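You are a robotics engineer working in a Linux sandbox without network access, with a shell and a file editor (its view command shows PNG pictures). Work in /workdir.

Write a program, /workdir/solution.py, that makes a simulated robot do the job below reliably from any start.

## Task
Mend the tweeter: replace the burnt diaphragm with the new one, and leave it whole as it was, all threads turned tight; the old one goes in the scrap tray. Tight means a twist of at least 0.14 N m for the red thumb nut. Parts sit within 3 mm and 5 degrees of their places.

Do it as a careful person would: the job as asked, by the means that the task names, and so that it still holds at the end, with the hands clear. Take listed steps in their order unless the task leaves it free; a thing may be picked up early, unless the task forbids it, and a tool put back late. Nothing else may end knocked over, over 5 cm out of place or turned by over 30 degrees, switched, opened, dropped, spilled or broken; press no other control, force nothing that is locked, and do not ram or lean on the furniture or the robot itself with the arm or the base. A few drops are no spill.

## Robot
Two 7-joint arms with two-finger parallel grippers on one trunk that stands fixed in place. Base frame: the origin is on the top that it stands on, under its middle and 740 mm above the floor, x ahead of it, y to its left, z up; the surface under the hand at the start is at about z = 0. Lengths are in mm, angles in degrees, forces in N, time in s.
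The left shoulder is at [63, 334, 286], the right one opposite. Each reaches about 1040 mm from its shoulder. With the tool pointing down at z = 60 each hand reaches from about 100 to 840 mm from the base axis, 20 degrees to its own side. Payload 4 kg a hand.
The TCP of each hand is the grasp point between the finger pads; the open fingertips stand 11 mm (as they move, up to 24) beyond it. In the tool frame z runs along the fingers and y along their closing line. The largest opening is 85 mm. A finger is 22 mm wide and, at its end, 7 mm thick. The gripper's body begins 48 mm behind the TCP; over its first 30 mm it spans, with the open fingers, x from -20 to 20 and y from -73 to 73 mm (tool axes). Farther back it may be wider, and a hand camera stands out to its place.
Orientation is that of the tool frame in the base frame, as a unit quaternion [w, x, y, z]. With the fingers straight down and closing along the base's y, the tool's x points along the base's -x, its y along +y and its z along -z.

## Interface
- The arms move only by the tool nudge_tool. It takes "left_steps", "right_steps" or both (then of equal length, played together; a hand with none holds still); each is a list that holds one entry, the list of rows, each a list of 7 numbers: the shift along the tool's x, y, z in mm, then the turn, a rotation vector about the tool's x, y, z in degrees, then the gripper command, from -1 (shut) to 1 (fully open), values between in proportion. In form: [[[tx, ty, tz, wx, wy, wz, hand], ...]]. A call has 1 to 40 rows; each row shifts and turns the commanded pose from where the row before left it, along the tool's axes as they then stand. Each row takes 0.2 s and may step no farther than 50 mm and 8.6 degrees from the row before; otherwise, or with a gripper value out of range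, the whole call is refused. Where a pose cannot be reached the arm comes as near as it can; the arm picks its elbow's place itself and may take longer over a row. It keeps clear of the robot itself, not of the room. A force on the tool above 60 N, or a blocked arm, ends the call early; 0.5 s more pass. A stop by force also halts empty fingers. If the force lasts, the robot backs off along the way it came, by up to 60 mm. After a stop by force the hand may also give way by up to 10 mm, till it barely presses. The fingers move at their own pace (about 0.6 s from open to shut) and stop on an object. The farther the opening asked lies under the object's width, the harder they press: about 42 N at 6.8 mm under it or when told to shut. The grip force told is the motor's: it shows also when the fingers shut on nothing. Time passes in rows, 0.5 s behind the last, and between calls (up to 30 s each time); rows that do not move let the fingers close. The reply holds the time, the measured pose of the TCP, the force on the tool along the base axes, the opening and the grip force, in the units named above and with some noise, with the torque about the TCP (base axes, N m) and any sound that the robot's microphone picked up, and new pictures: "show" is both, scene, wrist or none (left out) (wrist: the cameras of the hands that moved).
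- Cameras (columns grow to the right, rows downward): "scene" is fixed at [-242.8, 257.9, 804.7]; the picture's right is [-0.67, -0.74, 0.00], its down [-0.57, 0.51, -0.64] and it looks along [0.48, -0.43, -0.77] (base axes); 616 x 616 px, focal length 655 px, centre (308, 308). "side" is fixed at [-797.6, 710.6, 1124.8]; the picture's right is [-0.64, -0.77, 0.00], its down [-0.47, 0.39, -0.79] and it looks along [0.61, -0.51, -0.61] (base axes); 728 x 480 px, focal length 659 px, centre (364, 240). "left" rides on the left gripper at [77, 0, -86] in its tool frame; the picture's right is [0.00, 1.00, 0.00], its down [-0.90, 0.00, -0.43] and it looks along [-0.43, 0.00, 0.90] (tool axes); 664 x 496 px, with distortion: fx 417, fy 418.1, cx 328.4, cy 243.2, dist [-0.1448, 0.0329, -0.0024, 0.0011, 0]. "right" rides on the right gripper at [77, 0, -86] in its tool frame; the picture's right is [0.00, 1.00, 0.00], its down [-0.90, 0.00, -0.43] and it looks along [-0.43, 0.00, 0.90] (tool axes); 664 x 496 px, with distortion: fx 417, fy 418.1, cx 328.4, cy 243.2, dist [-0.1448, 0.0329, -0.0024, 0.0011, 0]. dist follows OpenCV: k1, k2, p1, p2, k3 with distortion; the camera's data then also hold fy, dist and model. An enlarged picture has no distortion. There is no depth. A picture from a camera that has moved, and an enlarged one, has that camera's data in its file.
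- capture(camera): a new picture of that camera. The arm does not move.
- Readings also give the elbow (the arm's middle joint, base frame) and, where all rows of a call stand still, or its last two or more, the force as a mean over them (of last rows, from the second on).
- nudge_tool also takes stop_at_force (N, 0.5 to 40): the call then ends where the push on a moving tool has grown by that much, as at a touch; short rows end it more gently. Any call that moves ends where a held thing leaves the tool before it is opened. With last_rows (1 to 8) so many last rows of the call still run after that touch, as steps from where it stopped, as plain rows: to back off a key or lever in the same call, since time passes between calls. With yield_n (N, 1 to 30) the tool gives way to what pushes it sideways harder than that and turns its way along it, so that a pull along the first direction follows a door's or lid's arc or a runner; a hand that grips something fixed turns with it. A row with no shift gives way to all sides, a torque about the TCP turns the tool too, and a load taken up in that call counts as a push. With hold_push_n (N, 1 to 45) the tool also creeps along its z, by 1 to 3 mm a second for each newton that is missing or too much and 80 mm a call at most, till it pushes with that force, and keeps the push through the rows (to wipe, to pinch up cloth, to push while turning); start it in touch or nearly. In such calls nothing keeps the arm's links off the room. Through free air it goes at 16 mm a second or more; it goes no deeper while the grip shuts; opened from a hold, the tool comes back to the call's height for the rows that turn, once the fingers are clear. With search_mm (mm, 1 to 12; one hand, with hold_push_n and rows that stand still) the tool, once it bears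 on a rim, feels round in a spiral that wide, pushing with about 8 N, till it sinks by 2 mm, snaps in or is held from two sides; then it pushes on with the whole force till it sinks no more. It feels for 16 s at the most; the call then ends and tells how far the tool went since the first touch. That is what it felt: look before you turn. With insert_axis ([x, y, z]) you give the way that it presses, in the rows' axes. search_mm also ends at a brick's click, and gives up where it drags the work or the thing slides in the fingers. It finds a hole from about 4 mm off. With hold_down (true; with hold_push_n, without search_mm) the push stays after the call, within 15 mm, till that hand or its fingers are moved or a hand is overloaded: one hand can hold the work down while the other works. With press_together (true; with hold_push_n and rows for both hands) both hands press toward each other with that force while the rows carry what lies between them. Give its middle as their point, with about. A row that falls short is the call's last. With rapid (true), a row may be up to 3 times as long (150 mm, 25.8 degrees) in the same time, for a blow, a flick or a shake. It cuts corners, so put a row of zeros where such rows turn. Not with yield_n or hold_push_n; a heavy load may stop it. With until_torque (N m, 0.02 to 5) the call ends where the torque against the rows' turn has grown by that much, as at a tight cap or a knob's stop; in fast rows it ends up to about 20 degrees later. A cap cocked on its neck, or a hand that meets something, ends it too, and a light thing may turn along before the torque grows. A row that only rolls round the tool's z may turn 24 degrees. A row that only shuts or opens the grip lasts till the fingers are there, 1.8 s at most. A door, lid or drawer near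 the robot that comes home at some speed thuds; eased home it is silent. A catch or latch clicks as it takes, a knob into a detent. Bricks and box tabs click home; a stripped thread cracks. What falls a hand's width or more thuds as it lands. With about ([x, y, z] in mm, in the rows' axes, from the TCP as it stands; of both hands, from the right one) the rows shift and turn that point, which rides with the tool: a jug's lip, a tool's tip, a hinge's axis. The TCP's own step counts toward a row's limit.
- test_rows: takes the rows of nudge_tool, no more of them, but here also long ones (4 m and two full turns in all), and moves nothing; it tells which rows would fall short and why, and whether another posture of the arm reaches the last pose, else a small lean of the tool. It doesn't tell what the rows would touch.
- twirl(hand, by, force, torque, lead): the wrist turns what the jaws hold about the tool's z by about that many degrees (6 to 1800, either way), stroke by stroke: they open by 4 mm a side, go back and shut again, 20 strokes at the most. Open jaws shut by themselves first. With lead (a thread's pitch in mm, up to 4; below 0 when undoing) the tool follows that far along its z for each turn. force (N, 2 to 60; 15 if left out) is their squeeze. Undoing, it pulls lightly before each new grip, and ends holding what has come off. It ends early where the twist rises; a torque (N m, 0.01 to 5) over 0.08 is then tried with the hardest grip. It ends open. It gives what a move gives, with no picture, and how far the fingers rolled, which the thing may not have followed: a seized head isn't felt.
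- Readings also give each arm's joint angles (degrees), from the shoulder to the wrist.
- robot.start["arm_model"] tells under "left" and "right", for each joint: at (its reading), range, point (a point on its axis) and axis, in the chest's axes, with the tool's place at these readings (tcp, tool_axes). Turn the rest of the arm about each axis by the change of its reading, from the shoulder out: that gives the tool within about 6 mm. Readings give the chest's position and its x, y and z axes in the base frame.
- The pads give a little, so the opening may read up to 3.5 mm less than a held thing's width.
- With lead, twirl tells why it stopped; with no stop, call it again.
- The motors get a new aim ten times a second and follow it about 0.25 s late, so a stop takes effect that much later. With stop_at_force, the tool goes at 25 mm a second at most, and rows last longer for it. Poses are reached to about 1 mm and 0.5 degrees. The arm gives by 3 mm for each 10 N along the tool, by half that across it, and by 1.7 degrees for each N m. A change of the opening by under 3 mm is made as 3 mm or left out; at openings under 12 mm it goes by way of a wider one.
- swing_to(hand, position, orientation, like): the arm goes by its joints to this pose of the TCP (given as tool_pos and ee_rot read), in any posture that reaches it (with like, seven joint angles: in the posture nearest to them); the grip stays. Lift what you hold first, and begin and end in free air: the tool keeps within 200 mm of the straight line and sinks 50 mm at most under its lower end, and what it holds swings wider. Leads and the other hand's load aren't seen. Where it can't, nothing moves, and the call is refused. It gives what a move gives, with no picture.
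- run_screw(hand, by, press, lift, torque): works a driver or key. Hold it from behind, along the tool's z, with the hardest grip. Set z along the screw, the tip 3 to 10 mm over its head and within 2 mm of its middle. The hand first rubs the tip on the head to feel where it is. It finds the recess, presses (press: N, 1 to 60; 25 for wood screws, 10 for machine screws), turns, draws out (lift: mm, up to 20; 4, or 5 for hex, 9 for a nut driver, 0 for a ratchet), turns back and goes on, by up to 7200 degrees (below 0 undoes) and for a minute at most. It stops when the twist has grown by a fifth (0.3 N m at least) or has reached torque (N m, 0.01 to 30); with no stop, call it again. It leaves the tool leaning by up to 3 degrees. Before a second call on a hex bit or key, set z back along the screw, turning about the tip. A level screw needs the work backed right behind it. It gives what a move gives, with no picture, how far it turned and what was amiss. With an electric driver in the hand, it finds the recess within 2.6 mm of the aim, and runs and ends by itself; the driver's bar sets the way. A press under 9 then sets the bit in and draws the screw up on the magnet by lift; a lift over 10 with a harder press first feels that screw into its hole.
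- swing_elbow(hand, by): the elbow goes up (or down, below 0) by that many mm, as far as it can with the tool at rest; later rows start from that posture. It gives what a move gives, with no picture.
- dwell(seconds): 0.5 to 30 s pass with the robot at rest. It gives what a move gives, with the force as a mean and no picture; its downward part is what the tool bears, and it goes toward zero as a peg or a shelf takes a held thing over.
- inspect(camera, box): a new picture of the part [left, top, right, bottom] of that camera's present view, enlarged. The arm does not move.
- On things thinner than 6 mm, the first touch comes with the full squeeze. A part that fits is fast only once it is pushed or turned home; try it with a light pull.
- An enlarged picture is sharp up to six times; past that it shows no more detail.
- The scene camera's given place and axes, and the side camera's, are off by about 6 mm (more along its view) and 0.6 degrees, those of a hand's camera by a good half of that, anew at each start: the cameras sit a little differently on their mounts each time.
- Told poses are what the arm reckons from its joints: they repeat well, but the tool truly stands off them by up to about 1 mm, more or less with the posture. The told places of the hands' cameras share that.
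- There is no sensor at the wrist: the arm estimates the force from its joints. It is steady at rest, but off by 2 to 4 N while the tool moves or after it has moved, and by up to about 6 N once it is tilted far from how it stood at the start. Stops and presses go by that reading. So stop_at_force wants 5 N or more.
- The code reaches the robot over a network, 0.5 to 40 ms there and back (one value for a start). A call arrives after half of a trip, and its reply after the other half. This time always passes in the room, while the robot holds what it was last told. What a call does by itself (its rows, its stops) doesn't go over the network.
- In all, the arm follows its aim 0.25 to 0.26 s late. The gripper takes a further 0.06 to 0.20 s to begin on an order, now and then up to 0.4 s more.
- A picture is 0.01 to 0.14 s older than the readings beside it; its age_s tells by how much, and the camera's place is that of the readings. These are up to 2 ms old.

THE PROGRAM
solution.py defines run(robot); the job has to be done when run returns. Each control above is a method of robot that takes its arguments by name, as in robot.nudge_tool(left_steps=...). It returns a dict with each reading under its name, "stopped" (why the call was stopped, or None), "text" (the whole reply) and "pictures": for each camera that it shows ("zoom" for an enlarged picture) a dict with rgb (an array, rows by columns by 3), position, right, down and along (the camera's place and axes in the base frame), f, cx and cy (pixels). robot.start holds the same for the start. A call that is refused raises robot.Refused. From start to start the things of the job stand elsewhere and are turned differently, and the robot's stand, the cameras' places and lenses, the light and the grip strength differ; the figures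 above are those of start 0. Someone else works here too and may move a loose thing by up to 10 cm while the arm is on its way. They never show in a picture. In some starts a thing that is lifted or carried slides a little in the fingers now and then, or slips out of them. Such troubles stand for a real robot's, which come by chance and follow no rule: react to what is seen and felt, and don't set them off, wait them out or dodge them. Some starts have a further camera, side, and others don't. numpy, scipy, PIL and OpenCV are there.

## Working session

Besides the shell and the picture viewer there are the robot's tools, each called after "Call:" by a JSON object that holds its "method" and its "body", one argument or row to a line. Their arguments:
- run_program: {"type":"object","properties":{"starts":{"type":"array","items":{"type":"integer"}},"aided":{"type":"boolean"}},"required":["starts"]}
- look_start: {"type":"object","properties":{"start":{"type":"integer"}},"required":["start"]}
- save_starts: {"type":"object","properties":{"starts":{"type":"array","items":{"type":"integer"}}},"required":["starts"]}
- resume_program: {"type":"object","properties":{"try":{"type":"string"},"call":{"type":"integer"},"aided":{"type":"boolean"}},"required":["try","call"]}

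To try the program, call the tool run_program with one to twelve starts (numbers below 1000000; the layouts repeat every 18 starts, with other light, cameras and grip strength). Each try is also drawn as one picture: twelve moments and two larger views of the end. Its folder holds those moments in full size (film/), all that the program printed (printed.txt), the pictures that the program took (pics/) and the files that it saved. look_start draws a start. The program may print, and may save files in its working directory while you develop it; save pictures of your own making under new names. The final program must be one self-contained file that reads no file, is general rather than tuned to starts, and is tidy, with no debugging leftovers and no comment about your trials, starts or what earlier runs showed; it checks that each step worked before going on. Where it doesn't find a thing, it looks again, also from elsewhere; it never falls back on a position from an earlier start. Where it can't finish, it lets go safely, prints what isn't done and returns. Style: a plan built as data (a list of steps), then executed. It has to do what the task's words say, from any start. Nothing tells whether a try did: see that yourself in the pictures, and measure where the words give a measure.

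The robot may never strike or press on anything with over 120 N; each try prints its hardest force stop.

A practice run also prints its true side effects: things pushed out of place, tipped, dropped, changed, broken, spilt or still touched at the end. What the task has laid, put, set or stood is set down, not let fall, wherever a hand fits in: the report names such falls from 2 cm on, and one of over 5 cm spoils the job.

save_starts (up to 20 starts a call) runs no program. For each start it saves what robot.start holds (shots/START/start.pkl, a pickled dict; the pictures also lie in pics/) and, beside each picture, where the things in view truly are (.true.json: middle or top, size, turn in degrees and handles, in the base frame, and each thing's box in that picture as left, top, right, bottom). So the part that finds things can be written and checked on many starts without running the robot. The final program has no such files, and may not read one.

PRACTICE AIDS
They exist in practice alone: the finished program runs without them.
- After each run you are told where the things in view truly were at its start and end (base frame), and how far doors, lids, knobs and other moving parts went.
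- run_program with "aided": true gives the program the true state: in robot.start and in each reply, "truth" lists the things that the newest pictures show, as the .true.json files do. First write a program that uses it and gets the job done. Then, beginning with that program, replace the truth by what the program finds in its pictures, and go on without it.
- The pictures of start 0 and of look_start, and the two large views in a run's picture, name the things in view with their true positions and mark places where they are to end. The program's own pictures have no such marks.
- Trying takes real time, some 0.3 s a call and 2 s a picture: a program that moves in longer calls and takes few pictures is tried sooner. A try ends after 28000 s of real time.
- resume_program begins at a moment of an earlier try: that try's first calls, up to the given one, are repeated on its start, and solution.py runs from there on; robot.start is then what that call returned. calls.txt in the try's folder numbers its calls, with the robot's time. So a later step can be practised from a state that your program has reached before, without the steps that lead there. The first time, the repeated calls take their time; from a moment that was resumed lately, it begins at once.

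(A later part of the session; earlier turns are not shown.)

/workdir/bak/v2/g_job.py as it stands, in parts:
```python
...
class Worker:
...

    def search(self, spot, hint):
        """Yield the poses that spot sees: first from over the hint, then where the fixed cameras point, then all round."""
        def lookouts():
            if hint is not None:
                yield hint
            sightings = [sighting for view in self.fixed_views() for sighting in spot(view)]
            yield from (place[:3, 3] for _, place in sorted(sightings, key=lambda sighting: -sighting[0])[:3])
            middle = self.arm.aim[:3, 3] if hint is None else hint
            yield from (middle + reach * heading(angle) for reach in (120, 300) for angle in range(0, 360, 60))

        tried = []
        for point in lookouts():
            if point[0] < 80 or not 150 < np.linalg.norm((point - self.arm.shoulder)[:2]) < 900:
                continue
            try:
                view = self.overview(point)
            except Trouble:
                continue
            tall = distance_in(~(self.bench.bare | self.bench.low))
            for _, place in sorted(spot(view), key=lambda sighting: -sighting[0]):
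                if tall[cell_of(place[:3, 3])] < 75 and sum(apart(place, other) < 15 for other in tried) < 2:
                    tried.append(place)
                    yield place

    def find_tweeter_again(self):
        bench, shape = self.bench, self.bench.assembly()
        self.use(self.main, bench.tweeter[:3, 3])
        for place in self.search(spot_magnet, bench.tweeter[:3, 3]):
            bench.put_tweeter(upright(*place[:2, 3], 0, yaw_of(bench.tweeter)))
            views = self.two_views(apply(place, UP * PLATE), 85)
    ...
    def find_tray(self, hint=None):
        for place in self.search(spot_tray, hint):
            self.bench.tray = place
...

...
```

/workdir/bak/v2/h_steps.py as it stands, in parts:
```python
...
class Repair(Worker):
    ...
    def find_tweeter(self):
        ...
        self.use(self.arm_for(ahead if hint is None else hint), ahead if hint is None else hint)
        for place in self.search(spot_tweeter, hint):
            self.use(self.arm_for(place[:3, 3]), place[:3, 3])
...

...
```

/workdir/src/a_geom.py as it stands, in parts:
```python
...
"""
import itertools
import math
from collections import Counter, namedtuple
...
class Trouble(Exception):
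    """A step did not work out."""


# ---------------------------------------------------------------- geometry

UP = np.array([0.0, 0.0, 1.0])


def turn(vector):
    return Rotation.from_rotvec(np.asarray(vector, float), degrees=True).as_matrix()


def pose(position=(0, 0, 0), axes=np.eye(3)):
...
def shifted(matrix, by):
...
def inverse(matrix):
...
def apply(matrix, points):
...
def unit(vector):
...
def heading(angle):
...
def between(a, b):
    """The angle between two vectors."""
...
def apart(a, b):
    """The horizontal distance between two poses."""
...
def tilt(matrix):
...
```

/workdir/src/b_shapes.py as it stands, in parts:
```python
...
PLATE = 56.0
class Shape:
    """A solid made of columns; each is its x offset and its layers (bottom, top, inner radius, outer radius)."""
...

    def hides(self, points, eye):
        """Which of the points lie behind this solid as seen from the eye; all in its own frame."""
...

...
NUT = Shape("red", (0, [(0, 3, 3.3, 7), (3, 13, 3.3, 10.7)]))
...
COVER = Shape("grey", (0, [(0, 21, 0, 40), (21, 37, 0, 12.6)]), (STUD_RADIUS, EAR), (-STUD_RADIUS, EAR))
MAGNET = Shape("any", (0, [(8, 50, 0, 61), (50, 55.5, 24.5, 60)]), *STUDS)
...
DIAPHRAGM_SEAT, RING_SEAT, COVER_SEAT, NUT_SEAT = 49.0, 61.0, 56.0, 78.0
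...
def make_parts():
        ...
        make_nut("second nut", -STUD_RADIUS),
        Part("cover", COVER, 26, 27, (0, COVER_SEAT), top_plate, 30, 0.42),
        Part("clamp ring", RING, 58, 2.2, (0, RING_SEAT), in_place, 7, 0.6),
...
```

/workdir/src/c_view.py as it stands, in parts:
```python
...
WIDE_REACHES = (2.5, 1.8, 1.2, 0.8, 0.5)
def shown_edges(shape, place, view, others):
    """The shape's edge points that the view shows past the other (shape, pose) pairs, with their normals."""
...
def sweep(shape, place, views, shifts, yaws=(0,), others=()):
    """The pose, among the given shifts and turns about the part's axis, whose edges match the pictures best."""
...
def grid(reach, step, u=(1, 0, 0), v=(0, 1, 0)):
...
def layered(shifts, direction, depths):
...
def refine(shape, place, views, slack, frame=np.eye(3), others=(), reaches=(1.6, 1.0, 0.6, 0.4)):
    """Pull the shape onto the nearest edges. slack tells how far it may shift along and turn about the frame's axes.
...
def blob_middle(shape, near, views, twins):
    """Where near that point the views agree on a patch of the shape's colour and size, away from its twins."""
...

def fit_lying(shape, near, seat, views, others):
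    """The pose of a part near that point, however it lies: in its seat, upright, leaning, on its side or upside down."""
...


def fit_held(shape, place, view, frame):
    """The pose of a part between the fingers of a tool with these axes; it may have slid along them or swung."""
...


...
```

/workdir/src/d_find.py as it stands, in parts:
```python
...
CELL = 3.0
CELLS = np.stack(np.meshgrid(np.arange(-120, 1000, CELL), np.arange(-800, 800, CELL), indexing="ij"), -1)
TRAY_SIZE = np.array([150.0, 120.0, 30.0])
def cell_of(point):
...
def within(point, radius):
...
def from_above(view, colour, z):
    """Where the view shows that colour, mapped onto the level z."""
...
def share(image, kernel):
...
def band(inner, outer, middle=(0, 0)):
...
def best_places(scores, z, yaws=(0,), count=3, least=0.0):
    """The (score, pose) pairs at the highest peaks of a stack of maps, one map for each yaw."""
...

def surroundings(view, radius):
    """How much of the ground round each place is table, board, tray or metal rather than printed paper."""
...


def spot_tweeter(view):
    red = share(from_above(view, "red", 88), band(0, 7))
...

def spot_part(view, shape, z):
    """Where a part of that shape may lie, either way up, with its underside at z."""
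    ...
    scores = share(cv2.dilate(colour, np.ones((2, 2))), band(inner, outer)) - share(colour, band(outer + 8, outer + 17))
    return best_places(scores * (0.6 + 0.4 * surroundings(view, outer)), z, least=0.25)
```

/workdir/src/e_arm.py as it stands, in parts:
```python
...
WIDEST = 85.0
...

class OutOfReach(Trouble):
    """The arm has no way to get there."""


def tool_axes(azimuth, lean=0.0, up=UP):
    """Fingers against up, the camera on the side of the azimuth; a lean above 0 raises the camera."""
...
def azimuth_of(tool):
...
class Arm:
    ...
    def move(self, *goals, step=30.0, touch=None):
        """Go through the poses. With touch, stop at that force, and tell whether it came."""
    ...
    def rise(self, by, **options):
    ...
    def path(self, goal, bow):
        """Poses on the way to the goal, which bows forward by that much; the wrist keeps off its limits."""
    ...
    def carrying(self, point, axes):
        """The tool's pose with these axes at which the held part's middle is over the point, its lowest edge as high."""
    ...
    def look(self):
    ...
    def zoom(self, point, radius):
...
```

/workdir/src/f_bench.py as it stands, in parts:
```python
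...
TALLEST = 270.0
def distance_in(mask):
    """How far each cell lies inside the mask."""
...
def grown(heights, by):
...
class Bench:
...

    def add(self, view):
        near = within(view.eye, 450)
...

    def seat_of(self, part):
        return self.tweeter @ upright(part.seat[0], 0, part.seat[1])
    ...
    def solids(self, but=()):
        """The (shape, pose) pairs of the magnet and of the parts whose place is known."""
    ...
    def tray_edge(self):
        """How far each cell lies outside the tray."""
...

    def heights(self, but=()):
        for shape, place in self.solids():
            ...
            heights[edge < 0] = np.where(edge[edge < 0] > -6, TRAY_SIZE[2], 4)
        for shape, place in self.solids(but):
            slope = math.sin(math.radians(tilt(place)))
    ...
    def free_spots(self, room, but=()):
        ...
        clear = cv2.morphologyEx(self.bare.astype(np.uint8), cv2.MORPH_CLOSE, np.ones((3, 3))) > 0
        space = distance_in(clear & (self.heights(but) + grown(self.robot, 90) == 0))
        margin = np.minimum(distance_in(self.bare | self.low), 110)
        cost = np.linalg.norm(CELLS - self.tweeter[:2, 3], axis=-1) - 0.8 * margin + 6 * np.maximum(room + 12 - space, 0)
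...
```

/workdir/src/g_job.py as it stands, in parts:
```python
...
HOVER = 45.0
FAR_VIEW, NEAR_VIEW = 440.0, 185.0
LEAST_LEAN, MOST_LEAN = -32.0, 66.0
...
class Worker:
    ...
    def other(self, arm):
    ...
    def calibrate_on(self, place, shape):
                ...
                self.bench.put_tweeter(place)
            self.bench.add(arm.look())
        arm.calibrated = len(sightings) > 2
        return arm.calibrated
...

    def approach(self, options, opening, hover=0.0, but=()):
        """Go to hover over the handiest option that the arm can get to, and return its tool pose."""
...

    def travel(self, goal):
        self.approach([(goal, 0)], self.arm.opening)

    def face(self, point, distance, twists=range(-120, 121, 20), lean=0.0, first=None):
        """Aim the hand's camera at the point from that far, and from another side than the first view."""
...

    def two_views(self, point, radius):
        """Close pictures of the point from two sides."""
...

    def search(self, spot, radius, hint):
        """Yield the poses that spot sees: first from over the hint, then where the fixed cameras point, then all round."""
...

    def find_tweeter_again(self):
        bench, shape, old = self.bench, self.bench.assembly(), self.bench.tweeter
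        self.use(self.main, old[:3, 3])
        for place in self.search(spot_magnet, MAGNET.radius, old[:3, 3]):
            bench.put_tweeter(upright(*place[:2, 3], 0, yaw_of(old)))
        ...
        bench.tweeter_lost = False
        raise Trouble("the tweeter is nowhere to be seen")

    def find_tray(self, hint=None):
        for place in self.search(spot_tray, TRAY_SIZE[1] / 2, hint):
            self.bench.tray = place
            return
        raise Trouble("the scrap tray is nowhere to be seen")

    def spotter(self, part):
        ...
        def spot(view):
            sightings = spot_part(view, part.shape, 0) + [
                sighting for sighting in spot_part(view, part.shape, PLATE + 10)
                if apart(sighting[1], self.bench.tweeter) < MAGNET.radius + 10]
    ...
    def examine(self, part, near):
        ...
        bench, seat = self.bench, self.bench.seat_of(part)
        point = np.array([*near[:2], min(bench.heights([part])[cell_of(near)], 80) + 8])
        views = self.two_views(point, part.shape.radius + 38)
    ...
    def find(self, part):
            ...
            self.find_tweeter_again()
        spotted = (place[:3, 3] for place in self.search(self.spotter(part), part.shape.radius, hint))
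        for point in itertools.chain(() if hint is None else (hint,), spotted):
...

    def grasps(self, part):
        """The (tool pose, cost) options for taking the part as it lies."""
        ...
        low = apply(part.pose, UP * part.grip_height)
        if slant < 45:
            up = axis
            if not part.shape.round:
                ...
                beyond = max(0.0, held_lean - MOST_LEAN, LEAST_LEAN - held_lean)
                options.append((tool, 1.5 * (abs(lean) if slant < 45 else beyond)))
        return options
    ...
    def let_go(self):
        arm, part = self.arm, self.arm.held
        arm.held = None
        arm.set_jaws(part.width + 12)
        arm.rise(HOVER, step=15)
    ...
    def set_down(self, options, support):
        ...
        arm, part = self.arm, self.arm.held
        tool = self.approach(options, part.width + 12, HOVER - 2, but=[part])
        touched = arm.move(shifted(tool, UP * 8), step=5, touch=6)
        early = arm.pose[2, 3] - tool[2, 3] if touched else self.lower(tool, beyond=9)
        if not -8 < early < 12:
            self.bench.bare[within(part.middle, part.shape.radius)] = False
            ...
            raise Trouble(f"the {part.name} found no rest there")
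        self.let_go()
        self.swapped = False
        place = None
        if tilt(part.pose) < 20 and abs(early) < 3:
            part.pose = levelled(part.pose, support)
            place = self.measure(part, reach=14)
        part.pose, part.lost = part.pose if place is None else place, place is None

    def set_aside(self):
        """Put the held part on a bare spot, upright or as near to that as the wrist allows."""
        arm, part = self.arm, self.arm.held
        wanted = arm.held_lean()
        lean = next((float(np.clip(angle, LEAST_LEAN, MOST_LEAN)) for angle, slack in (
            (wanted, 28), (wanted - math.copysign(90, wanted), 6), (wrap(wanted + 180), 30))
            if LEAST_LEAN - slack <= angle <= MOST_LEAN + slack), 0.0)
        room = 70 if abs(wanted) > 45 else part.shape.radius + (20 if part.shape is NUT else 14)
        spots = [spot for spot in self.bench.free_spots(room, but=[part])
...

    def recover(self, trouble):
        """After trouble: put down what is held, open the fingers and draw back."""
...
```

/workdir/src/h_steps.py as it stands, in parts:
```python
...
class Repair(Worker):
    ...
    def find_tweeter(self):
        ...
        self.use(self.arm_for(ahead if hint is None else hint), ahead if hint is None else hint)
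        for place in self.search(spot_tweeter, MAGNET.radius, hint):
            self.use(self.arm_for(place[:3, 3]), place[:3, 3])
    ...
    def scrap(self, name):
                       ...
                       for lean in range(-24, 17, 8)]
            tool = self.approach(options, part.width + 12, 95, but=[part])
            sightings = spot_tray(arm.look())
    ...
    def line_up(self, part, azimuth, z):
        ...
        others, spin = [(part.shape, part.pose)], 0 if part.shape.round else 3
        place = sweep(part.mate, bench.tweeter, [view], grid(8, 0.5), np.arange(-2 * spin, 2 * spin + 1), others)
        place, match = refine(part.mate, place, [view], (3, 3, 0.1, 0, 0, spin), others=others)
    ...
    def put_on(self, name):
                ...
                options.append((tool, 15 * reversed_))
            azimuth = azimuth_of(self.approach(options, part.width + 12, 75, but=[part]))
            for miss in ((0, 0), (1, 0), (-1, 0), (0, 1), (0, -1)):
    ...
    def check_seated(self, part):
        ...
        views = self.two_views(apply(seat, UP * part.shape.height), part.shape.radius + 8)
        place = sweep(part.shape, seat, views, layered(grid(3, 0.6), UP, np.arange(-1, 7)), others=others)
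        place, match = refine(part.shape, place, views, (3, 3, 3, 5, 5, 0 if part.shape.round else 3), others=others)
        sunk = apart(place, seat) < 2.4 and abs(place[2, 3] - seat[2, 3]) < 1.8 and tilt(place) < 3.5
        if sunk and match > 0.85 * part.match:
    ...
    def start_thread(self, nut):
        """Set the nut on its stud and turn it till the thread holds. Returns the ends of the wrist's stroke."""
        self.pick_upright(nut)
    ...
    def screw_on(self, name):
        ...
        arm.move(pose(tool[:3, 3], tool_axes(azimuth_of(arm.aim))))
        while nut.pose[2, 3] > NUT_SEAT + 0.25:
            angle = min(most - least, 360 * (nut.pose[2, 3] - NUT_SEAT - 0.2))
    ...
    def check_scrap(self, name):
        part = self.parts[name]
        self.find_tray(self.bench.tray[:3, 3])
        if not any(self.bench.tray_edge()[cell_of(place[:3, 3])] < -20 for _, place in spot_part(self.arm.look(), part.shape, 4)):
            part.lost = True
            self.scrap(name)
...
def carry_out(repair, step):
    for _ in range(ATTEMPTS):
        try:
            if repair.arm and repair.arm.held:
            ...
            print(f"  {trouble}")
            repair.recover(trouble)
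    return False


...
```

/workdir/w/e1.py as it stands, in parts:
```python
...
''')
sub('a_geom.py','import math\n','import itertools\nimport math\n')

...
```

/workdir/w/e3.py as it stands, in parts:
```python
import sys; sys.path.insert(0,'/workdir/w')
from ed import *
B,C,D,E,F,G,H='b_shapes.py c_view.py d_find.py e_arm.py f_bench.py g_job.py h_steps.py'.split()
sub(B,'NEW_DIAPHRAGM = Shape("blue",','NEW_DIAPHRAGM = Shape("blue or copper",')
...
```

```bash
cd /workdir; cat > w/e4.py <<'E'
import sys; sys.path.insert(0,'/workdir/w')
from ed import *
# --- troubles
sub('a_geom.py','''    """A step did not work out."""
''','''    """A step did not work out."""
    weight = 1  # how many of the step's attempts this uses up


class OutOfReach(Trouble):
    """The arm has no way to get there."""


class Missing(Trouble):
    """A search all over the table has not turned the thing up."""
    weight = 3
''')
sub('e_arm.py','''class OutOfReach(Trouble):
    """The arm has no way to get there."""


''','')
# --- shapes
sub('b_shapes.py','''    def hides(self, points, eye):''','''    def contains(self, points, depth):
        """Which of the points, in its own frame, lie at least that deep in this solid."""
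        x, z0, z1, inner, outer = self.layers.T[:, :, None]
        radii = np.hypot(points[:, 0] - x, points[:, 1])
        return ((points[:, 2] > z0) & (points[:, 2] < z1 - depth)
                & (radii < outer - depth) & ((radii > inner + depth) | (inner == 0))).any(0)

    def hides(self, points, eye):''')
sub('b_shapes.py','top_plate, 30, 0.42)','top_plate, 30, 0.52)')
# --- fit_lying
between('c_view.py','def fit_lying(','def fit_held(','''def shown_share(shape, place, views, others):
    """How many of the shape's edge points the views show, and what share of them the other things leave in sight."""
    shown, whole = (sum(len(shown_edges(shape, place, view, solids)[0]) for view in views) for solids in (others, ()))
    return shown, shown / max(whole, 1)


def has_room(shape, place, others):
    """Whether the shape can lie there without reaching into the table or into the other things."""
    rims = apply(place, shape.rims)
    return rims[:, 2].min() > -3 and not any(
        other.contains(apply(inverse(other_place), rims), 2.5).mean() > 0.02 for other, other_place in others)


def fit_lying(shape, near, seat, views, others):
    """The pose of a part that rests near that point: in its seat, upright, leaning, on its side or upside down."""
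    centre, body = UP * shape.height / 2, Shape(shape.colour, shape.columns[0])
    twins = [apply(place, centre) for other, place in others if other is shape]
    blob, flat = blob_middle(shape, near, views, twins), np.array([*near[:2], 4 + shape.height / 2])
    guesses = [(flat, 0, 1, 12), (flat, 180, 1, 12)] + [(blob, slant, count, 6) for slant, count in (
        (0, 1), (15, 6), (32, 8), (60, 10), (90, 12), (148, 8), (165, 6), (180, 1))]
    if np.linalg.norm(near[:2] - seat[:2, 3]) < MAGNET.radius + 10:
        atop = np.array([*near[:2], PLATE + 10 + shape.height / 2])
        guesses += [(apply(seat, centre), 0, 1, 6), (atop, 0, 1, 15), (atop, 10, 6, 15), (atop, 20, 10, 15), (atop, 180, 1, 15)]
    step = max(1.5, body.radius / 20)
    best, best_match, best_merit = seat, 0.0, -math.inf
    for middle, slant, count, reach in guesses:
        shifts = layered(grid(reach * step, step), UP, np.arange(-5, 6) * step)
        for direction in np.arange(count) * 360 / count:
            axes = turn(heading(direction) * slant)
            place = sweep(body, pose(middle - axes @ centre, axes), views, shifts, others=others)
            place, match = refine(body, place, views, (4, 4, 4, 12, 12, 0), axes, others, WIDE_REACHES)
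            if not shape.round and match > 0.25:
                place = sweep(shape, place, views, np.zeros((1, 3)), range(-90, 90, 3), others)
                place, match = refine(shape, place, views, (4, 4, 4, 8, 8, 8), axes, others, WIDE_REACHES)
            shown, in_sight = shown_share(shape, place, views, others)
            merit = shown * (match - 0.3 - 0.003 * min(tilt(place), 15))
            if merit > best_merit and in_sight > 0.35 and has_room(shape, place, others) and all(
                    np.linalg.norm(apply(place, centre) - twin) > shape.height for twin in twins):
                best, best_match, best_merit = place, match, merit
    return best, best_match


''')
# --- spotting
between('d_find.py','def surroundings(','def spot_tweeter(','''def surroundings(view, radius, known=False):
    """How much of what lies round each place is table, board or known ground rather than, say, printed paper."""
    ground = np.maximum(from_above(view, "table", 0), from_above(view, "slate", 0))
    return share(np.maximum(ground, np.float32(known)), band(radius + 10, radius + 45))


''')
sub('d_find.py','def spot_part(view, shape, z):','def spot_part(view, shape, z, ground):')
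sub('d_find.py','''    return best_places(scores * (0.6 + 0.4 * surroundings(view, outer)), z, least=0.25)''',
'''    return best_places(scores * np.interp(surroundings(view, outer, ground), (0.35, 0.7), (0, 1)), z, least=0.25)''')
# --- bench
between('f_bench.py','    def add(self, view):','    def seat_of(','''    def add(self, view, point, reach):
        """Note the ground that the view shows round the point."""
        near = within(point, reach)
        self.bare |= near & (from_above(view, "table", 0) > 0.5)
        self.low |= near & (from_above(view, "slate", 8) > 0.5)

''')
between('f_bench.py','    def heights(self, but=()):','        for shape, place in self.solids(but):','''    def ground(self):
        """The cells that bear nothing tall: the broad stretches of table seen so far, with the things known on them."""
        for shape, place in self.solids():
            self.low |= within(place[:2, 3], shape.radius + (35 if shape is MAGNET else 15))
        if self.tray is not None:
            self.low |= self.tray_edge() < 15
        seen = (self.bare | self.low).astype(np.uint8)
        for operation, radius in ((cv2.MORPH_CLOSE, 4.5), (cv2.MORPH_OPEN, 13)):
            seen = cv2.morphologyEx(seen, operation, band(0, radius).astype(np.uint8))
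        _, labels, sizes, _ = cv2.connectedComponentsWithStats(seen)
        return (labels > 0) & (sizes[labels, cv2.CC_STAT_AREA] > (220 / CELL) ** 2)

    def heights(self, but=()):
        return np.maximum(np.clip(3 * (distance_in(~self.ground()) - 6), 0, TALLEST), self.known_heights(but))

    def known_heights(self, but=()):
        heights = np.zeros(CELLS.shape[:2], np.float32)
        if self.tray is not None:
            edge = self.tray_edge()
            heights[edge < 0] = np.where(edge[edge < 0] > -6, TRAY_SIZE[2], 4)
''')
sub('f_bench.py','''        space = distance_in(clear & (self.heights(but) + grown(self.robot, 90) == 0))
        margin = np.minimum(distance_in(self.bare | self.low), 110)''','''        space = distance_in(clear & (self.heights(but) + grown(self.robot, 90) == 0))
        margin = np.minimum(distance_in(self.ground()), 110)''')
# --- worker
sub('g_job.py','FAR_VIEW, NEAR_VIEW = 440.0, 185.0','FAR_VIEW, NEAR_VIEW = (440,), (185, 260, 340, 420)  # the camera\'s distances, the best first')
sub('g_job.py','''            self.bench.add(arm.look())
''','''            self.bench.add(arm.look(), top, 450)
''')
between('g_job.py','    def approach(self, options','    def travel(','''    def choose(self, options, opening, hover=0.0, but=()):
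        """The handiest option that the arm can get to, and the route to where it hovers over it."""
        tools = self.ranked(options, opening, hover, but)
        for rank in (0, 1, 2, 3, 5, 7, 10, 14, 20, 28, 40):
            route = rank < len(tools) and self.route(shifted(tools[rank], UP * hover), tools[rank])
            if route:
                return tools[rank], route
        raise OutOfReach(f"the {self.arm.side} arm finds no way there")

    def approach(self, options, opening, hover=0.0, but=()):
        tool, route = self.choose(options, opening, hover, but)
        self.arm.move(*route)
        return tool

''')
between('g_job.py','    def face(self','    def two_views(','''    def face(self, point, distances, twists=range(-120, 121, 20), lean=0.0, first=None):
        """Aim the hand's camera at the point, from another side than the first view."""
        arm, options = self.arm, []
        outward = arm.outward(point)
        for distance, twist, slant in itertools.product(distances, twists, (0, 12, -12, 24, -24)):
            axes = tool_axes(outward + twist, lean, turn(heading(outward - 90) * slant) @ UP)
            tool = pose(point - axes @ apply(arm.mount, distance * unit(np.array([0, -0.08, 1]))), axes)
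            parallax = 90 if first is None else between(first.eye - point, (tool @ arm.mount)[:3, 3] - point)
            options.append((tool, 0.3 * distance + 0.4 * abs(slant) + 2 * max(0.0, 32 - parallax)))
        if not arm.held:
            arm.opening = WIDEST
        self.approach(options, arm.opening)

    def overview(self, point):
        self.face(np.array([*point[:2], 0.0]), FAR_VIEW, lean=25)
        return self.arm.look()

''')
between('g_job.py','    def search(self','    def find_tweeter_again(','''    def search(self, spot, hint):
        """Yield the poses that spot sees: first from over the hint, then where the fixed cameras point, then all round."""
        def lookouts():
            if hint is not None:
                yield hint
            sightings = [sighting for view in self.fixed_views() for sighting in spot(view)]
            yield from (place[:3, 3] for _, place in sorted(sightings, key=remoteness)[:3])
            middle = self.arm.aim[:3, 3] if hint is None else hint
            yield from (middle + reach * heading(angle + reach) for reach in (130, 320) for angle in range(0, 360, 72))

        def remoteness(sighting):
            score, place = sighting
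            return -score + (0 if hint is None else 0.002 * min(apart(place, pose(hint)), 200))

        tried = []
        for point in lookouts():
            if point[0] < 80 or not 150 < np.linalg.norm((point - self.arm.shoulder)[:2]) < 900:
                continue
            try:
                view = self.overview(point)
            except OutOfReach:
                continue
            for _, place in sorted(spot(view), key=remoteness):
                if not self.bench.robot[cell_of(place[:3, 3])] and sum(apart(place, other) < 15 for other in tried) < 2:
                    tried.append(place)
                    self.bench.add(view, place[:3, 3], 240)
                    yield place

''')
sub('g_job.py','self.search(spot_magnet, MAGNET.radius, old[:3, 3])','self.search(spot_magnet, old[:3, 3])')
sub('g_job.py','''        raise Trouble("the tweeter is nowhere to be seen")''','''        raise Missing("the tweeter is nowhere to be seen")''')
sub('g_job.py','self.search(spot_tray, TRAY_SIZE[1] / 2, hint)','self.search(spot_tray, hint)')
sub('g_job.py','raise Trouble("the scrap tray is nowhere to be seen")','raise Missing("the scrap tray is nowhere to be seen")')
sub('g_job.py','''            sightings = spot_part(view, part.shape, 0) + [
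                sighting for sighting in spot_part(view, part.shape, PLATE + 10)''','''            ground = self.bench.ground()
            sightings = spot_part(view, part.shape, 0, ground) + [
                sighting for sighting in spot_part(view, part.shape, PLATE + 10, ground)''')
sub('g_job.py','min(bench.heights([part])[cell_of(near)], 80) + 8','min(bench.known_heights([part])[cell_of(near)], 80) + 8')
between('g_job.py','        spotted = (place[:3, 3] for place','    def grasps(','''        spotted = (place[:3, 3] for place in self.search(self.spotter(part), hint))
        for point in itertools.chain(() if hint is None else (hint,), spotted):
            with contextlib.suppress(OutOfReach):
                self.use(self.arm_to_take(point), point)
                if self.examine(part, point):
                    return
        raise Missing(f"the {part.name} is nowhere to be seen")

    def measure(self, part, reach=9.0):
        """Fit the part where it is believed to lie, from where the hand is. Returns None if it isn't there."""
        view = self.arm.zoom(part.middle, part.shape.radius + reach + 6)
        others = self.bench.solids(but=[part])
        if shown_share(part.shape, part.pose, [view], others)[1] < 0.35:
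            return part.pose
        place = sweep(part.shape, part.pose, [view], grid(reach, 0.6), (0,) if part.shape.round else range(-6, 7, 2), others)
        place, match = refine(part.shape, place, [view], (3, 3, 0.1, 0.1, 0.1, 3), others=others)
        return place if match >= part.match else None

''')
sub('a_geom.py','import itertools\n','import contextlib\nimport itertools\n')
sub('g_job.py','''        if slant < 45:
            up = axis''','''        if slant > 60 and part.shape is COVER:
            raise Trouble("the cover lies with its knob out of reach")
        if slant < 45 or part.shape is COVER:
            up = axis''')
sub('g_job.py','1.5 * (abs(lean) if slant < 45 else beyond)','1.5 * (abs(lean) if up is axis else beyond)')
sub('g_job.py','''        if not -8 < early < 12:''','''        if not -8 < early < 12 + min(tilt(part.pose), 6):''')
between('g_job.py','        room = 70 if abs(wanted)','    def recover(','''        leaning = abs(lean) > 20 or abs(wanted) > 45
        room = part.shape.radius + (34 if leaning else 20 if part.shape is NUT else 14)
        spots = [spot for spot in self.bench.free_spots(room, but=[part])
                 if all(290 < np.linalg.norm(spot - each.shoulder[:2]) < 640 for each in (arm, self.main))]
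        if not spots:
            self.bench.add(self.overview(self.bench.tweeter[:3, 3]), self.bench.tweeter[:3, 3], 450)
            raise Trouble(f"no room to put the {part.name} down")
        points = [np.array([*spot, 0]) for spot in (spots[:300:10] if leaning else spots[:40:4])]
        twists = range(-40, 41, 20) if leaning else range(-120, 121, 20)
        self.set_down([(arm.carrying(point, tool_axes(arm.outward(point) + twist, lean)), 0.3 * rank)
                       for rank, point in enumerate(points) for twist in twists], 0)

''')
# --- steps
sub('h_steps.py','self.search(spot_tweeter, MAGNET.radius, hint)','self.search(spot_tweeter, hint)')
sub('h_steps.py','raise Trouble("the tweeter is nowhere to be seen")','raise Missing("the tweeter is nowhere to be seen")')
sub('h_steps.py','part.width + 12, 95, but=[part])','part.width + 12, HOVER - 2, but=[part])')
sub('h_steps.py','grid(8, 0.5), np.arange(-2 * spin','grid(10, 0.5), np.arange(-2 * spin')
sub('h_steps.py','azimuth_of(self.approach(options, part.width + 12, 75, but=[part]))','azimuth_of(self.choose(options, part.width + 12, 60, but=[part])[0])')
sub('h_steps.py','''        place = sweep(part.shape, seat, views, layered(grid(3, 0.6), UP, np.arange(-1, 7)), others=others)''',
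'''        play = 6 if part.shape is NUT else 2.4  # tightening a nut may drag the whole tweeter along
        place = sweep(part.shape, seat, views, layered(grid(play + 0.6, 0.6), UP, np.arange(-1, 7)), others=others)''')
sub('h_steps.py','sunk = apart(place, seat) < 2.4 and','sunk = apart(place, seat) < play and')
sub('h_steps.py','''till the thread holds. Returns the ends of the wrist's stroke."""''','''till the thread holds."""''')
between('h_steps.py','''                    arm.held = None
                    nut.seated = True''','''        while nut.pose[2, 3] > NUT_SEAT''','''                    self.let_go()
                    nut.pose = shifted(self.bench.seat_of(nut), UP * (THREAD - (most - least)) / 360)
                    nut.seated = True
                    return
            arm.rise(14, step=8)
        raise Trouble(f"the {nut.name} doesn't catch on its thread")

    def screw_on(self, name):
        nut = self.parts[name]
        if not nut.seated:
            self.start_thread(nut)
        tool, arm = self.reach_for(nut), self.arm
        if not nut.seated:
            raise Trouble(f"the {name} has come off its stud")
        least, most = self.stroke_ends(tool)
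''')
sub('h_steps.py','''        self.find_tray(self.bench.tray[:3, 3])
        if not any(self.bench.tray_edge()[cell_of(place[:3, 3])] < -20 for _, place in spot_part(self.arm.look(), part.shape, 4)):''',
'''        self.find_tray(self.bench.tray[:3, 3])
        sightings = spot_part(self.arm.look(), part.shape, 4, self.bench.ground())
        if not any(self.bench.tray_edge()[cell_of(place[:3, 3])] < -20 for _, place in sightings):''')
sub('h_steps.py','''    for _ in range(ATTEMPTS):
        try:''','''    attempts = ATTEMPTS
    while attempts > 0:
        try:''')
sub('h_steps.py','''            repair.recover(trouble)
''','''            repair.recover(trouble)
            attempts -= trouble.weight
''')
E
python3 w/e4.py && w/build && (time python3 w/t14.py) 2>&1 | cut -c1-170
```

```text
1737 solution.py
Still running in the background as job /tmp/bash_jobs.1000/210a2bcd7a0f (pid 4835).
```

```bash
cat /tmp/bash_jobs.1000/210a2bcd7a0f/stdout /tmp/bash_jobs.1000/210a2bcd7a0f/stderr
```

```text
1737 solution.py
94 127
ok 36#358 COVE near [ 269. -150.    8.] old t8 m0.72 | new [ 273. -143.   25.] t8 m0.72 | true ([273.0, -142.0, 26.0], 8.0)  9s
ok 38#167 COVE near [394. -61.  80.] old t1 m0.72 | new [395. -61.  74.] t0 m0.71 | true ([396.0, -61.0, 75.0], 0.0)  26s
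ok 39#157 COVE near [ 477. -304.    8.] old t0 m0.55 | new [ 476. -300.   18.] t0 m0.55 | true ([476.0, -301.0, 19.0], 0.0)  10s
ok 39#351 COVE near [ 456. -380.    8.] old t180 m0.76 | new [ 452. -383.   19.] t180 m0.74 | true ([452.0, -383.0, 19.0], 180.0)  9s
BAD 39#363 COVE near [ 451. -382.    8.] old t89 m0.13 | new [ 435. -385.   22.] t163 m0.10 | true ([449.0, -378.0, 73.0], 145.0)  5s
BAD 39#372 COVE near [ 588. -113.    8.] old t88 m0.18 | new [ 584. -101.   91.] t61 m0.13 | true ([584.0, -111.0, 75.0], 145.0)  6s
BAD 39#378 COVE near [ 594. -170.    8.] old t3 m0.10 | new [ 595. -159.   58.] t89 m0.16 | true ([590.0, -169.0, 74.0], 146.0)  6s
BAD 39#384 COVE near [ 321. -410.    8.] old t90 m0.11 | new [ 324. -416.   62.] t148 m0.19 | true ([320.0, -407.0, 74.0], 146.0)  6s
BAD 39#395 COVE near [ 663. -212.    8.] old t90 m0.14 | new [ 650. -192.   44.] t147 m0.18 | true ([667.0, -218.0, 75.0], 146.0)  6s
BAD 39#401 COVE near [633.  40.   8.] old t164 m0.12 | new [625.  21.  35.] t165 m0.17 | true ([628.0, 41.0, 74.0], 147.0)  6s
BAD 39#407 COVE near [ 654. -230.    8.] old t86 m0.14 | new [ 645. -218.   57.] t90 m0.12 | true ([651.0, -228.0, 74.0], 148.0)  6s
BAD 39#416 COVE near [579.  64.   8.] old t147 m0.13 | new [573.  46.  37.] t163 m0.18 | true ([574.0, 64.0, 74.0], 148.0)  6s
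ok 39#422 COVE near [ 612. -191.    8.] old t176 m0.14 | new [ 609. -173.   30.] t149 m0.42 | true ([609.0, -175.0, 31.0], 149.0)  6s
ok 39#470 COVE near [ 597. -185.    8.] old t148 m0.30 | new [ 609. -174.   31.] t149 m0.76 | true ([609.0, -175.0, 31.0], 149.0)  7s
BAD 39#485 COVE near [ 582. -173.    8.] old t146 m0.26 | new [ 610. -171.   28.] t148 m0.32 | true ([609.0, -175.0, 31.0], 149.0)  6s
ok 40#155 COVE near [ 212. -113.   80.] old t1 m0.67 | new [ 212. -113.   74.] t1 m0.67 | true ([213.0, -113.0, 75.0], 0.0)  22s
ok 40#174 COVE near [339. -46.   8.] old t1 m0.61 | new [338. -46.  18.] t1 m0.61 | true ([339.0, -46.0, 19.0], 0.0)  13s
ok 41#167 COVE near [457. -64.  80.] old t1 m0.71 | new [455. -65.  74.] t1 m0.71 | true ([456.0, -64.0, 75.0], 0.0)  26s
BAD 43#282 NEW_ near [ 183. -182.   64.] old t2 m0.40 | new [ 176. -163.   64.] t1 m0.60 | true ([176.0, -163.0, 70.0], 180.0)  26s
ok 43#411 NEW_ near [ 183. -170.   64.] old t5 m0.40 | new [ 176. -163.   72.] t178 m0.62 | true ([176.0, -163.0, 70.0], 180.0)  27s
BAD 45#261 RING near [269. -43.   8.] old t88 m0.14 | new [296. -66.  27.] t63 m0.16 | true ([295.0, -51.0, 15.0], 0.0)  9s
ok 47#155 COVE near [428. -96.  80.] old t0 m0.69 | new [428. -95.  75.] t0 m0.69 | true ([429.0, -95.0, 75.0], 0.0)  24s
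ok 52#155 COVE near [202. -34.  80.] old t1 m0.79 | new [203. -34.  74.] t1 m0.79 | true ([204.0, -34.0, 75.0], 0.0)  25s
ok 52#360 COVE near [204. -35.  80.] old t90 m0.30 | new [178. -24.  85.] t18 m0.66 | true ([179.0, -24.0, 86.0], 18.0)  25s
ok 52#369 COVE near [177. -20.  64.] old t162 m0.31 | new [178. -24.  85.] t18 m0.68 | true ([179.0, -24.0, 86.0], 18.0)  21s
ok 52#418 COVE near [171. -35.  64.] old t163 m0.27 | new [178. -24.  85.] t18 m0.72 | true ([179.0, -24.0, 86.0], 18.0)  22s
ok 52#510 COVE near [183. -26.  80.] old t163 m0.30 | new [178. -24.  85.] t18 m0.70 | true ([179.0, -25.0, 86.0], 18.0)  20s
ok 52#543 COVE near [162. -23.  64.] old t165 m0.31 | new [178. -24.  85.] t18 m0.72 | true ([179.0, -25.0, 86.0], 18.0)  24s
ok 52#651 COVE near [201. -20.  80.] old t2 m0.23 | new [178. -24.  86.] t18 m0.69 | true ([179.0, -25.0, 86.0], 18.0)  21s
ok 52#980 COVE near [350. -37.   8.] old t0 m0.73 | new [353. -33.  18.] t0 m0.73 | true ([354.0, -34.0, 19.0], 0.0)  14s
none 45#292 RING near [365. 172.   8.] old t90 m0.92 | new [362. 174.  29.] t90 m0.92 | true ([295.0, -51.0, 15.0], 0.0)  10s
none 47#509 NUT near [522. 106.   8.] old t89 m0.29 | new [536. 129.  57.] t66 m0.36 | true ([400.0, -56.0, 85.0], 0.0)  4s
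none 52#937 COVE near [183. -59.  64.] old t151 m0.26 | new [183. -24.  75.] t160 m0.43 | true ([179.0, -25.0, 86.0], 18.0)  21s
ok 83 [0.0, 0.23, 0.0, 0.17, 0.25, 0.01, 0.2, 0.0, 0.92, 0.1, 0.2, 0.36, 0.05, 0.14, 0.43]

real	11m23.695s
user	20m42.156s
sys	1m21.759s
```

```bash
cd /workdir; mkdir -p bak/v4 && cp src/*.py bak/v4/; w/build; python3 -m pyflakes solution.py 2>/dev/null | head
```

```text
1737 solution.py
```

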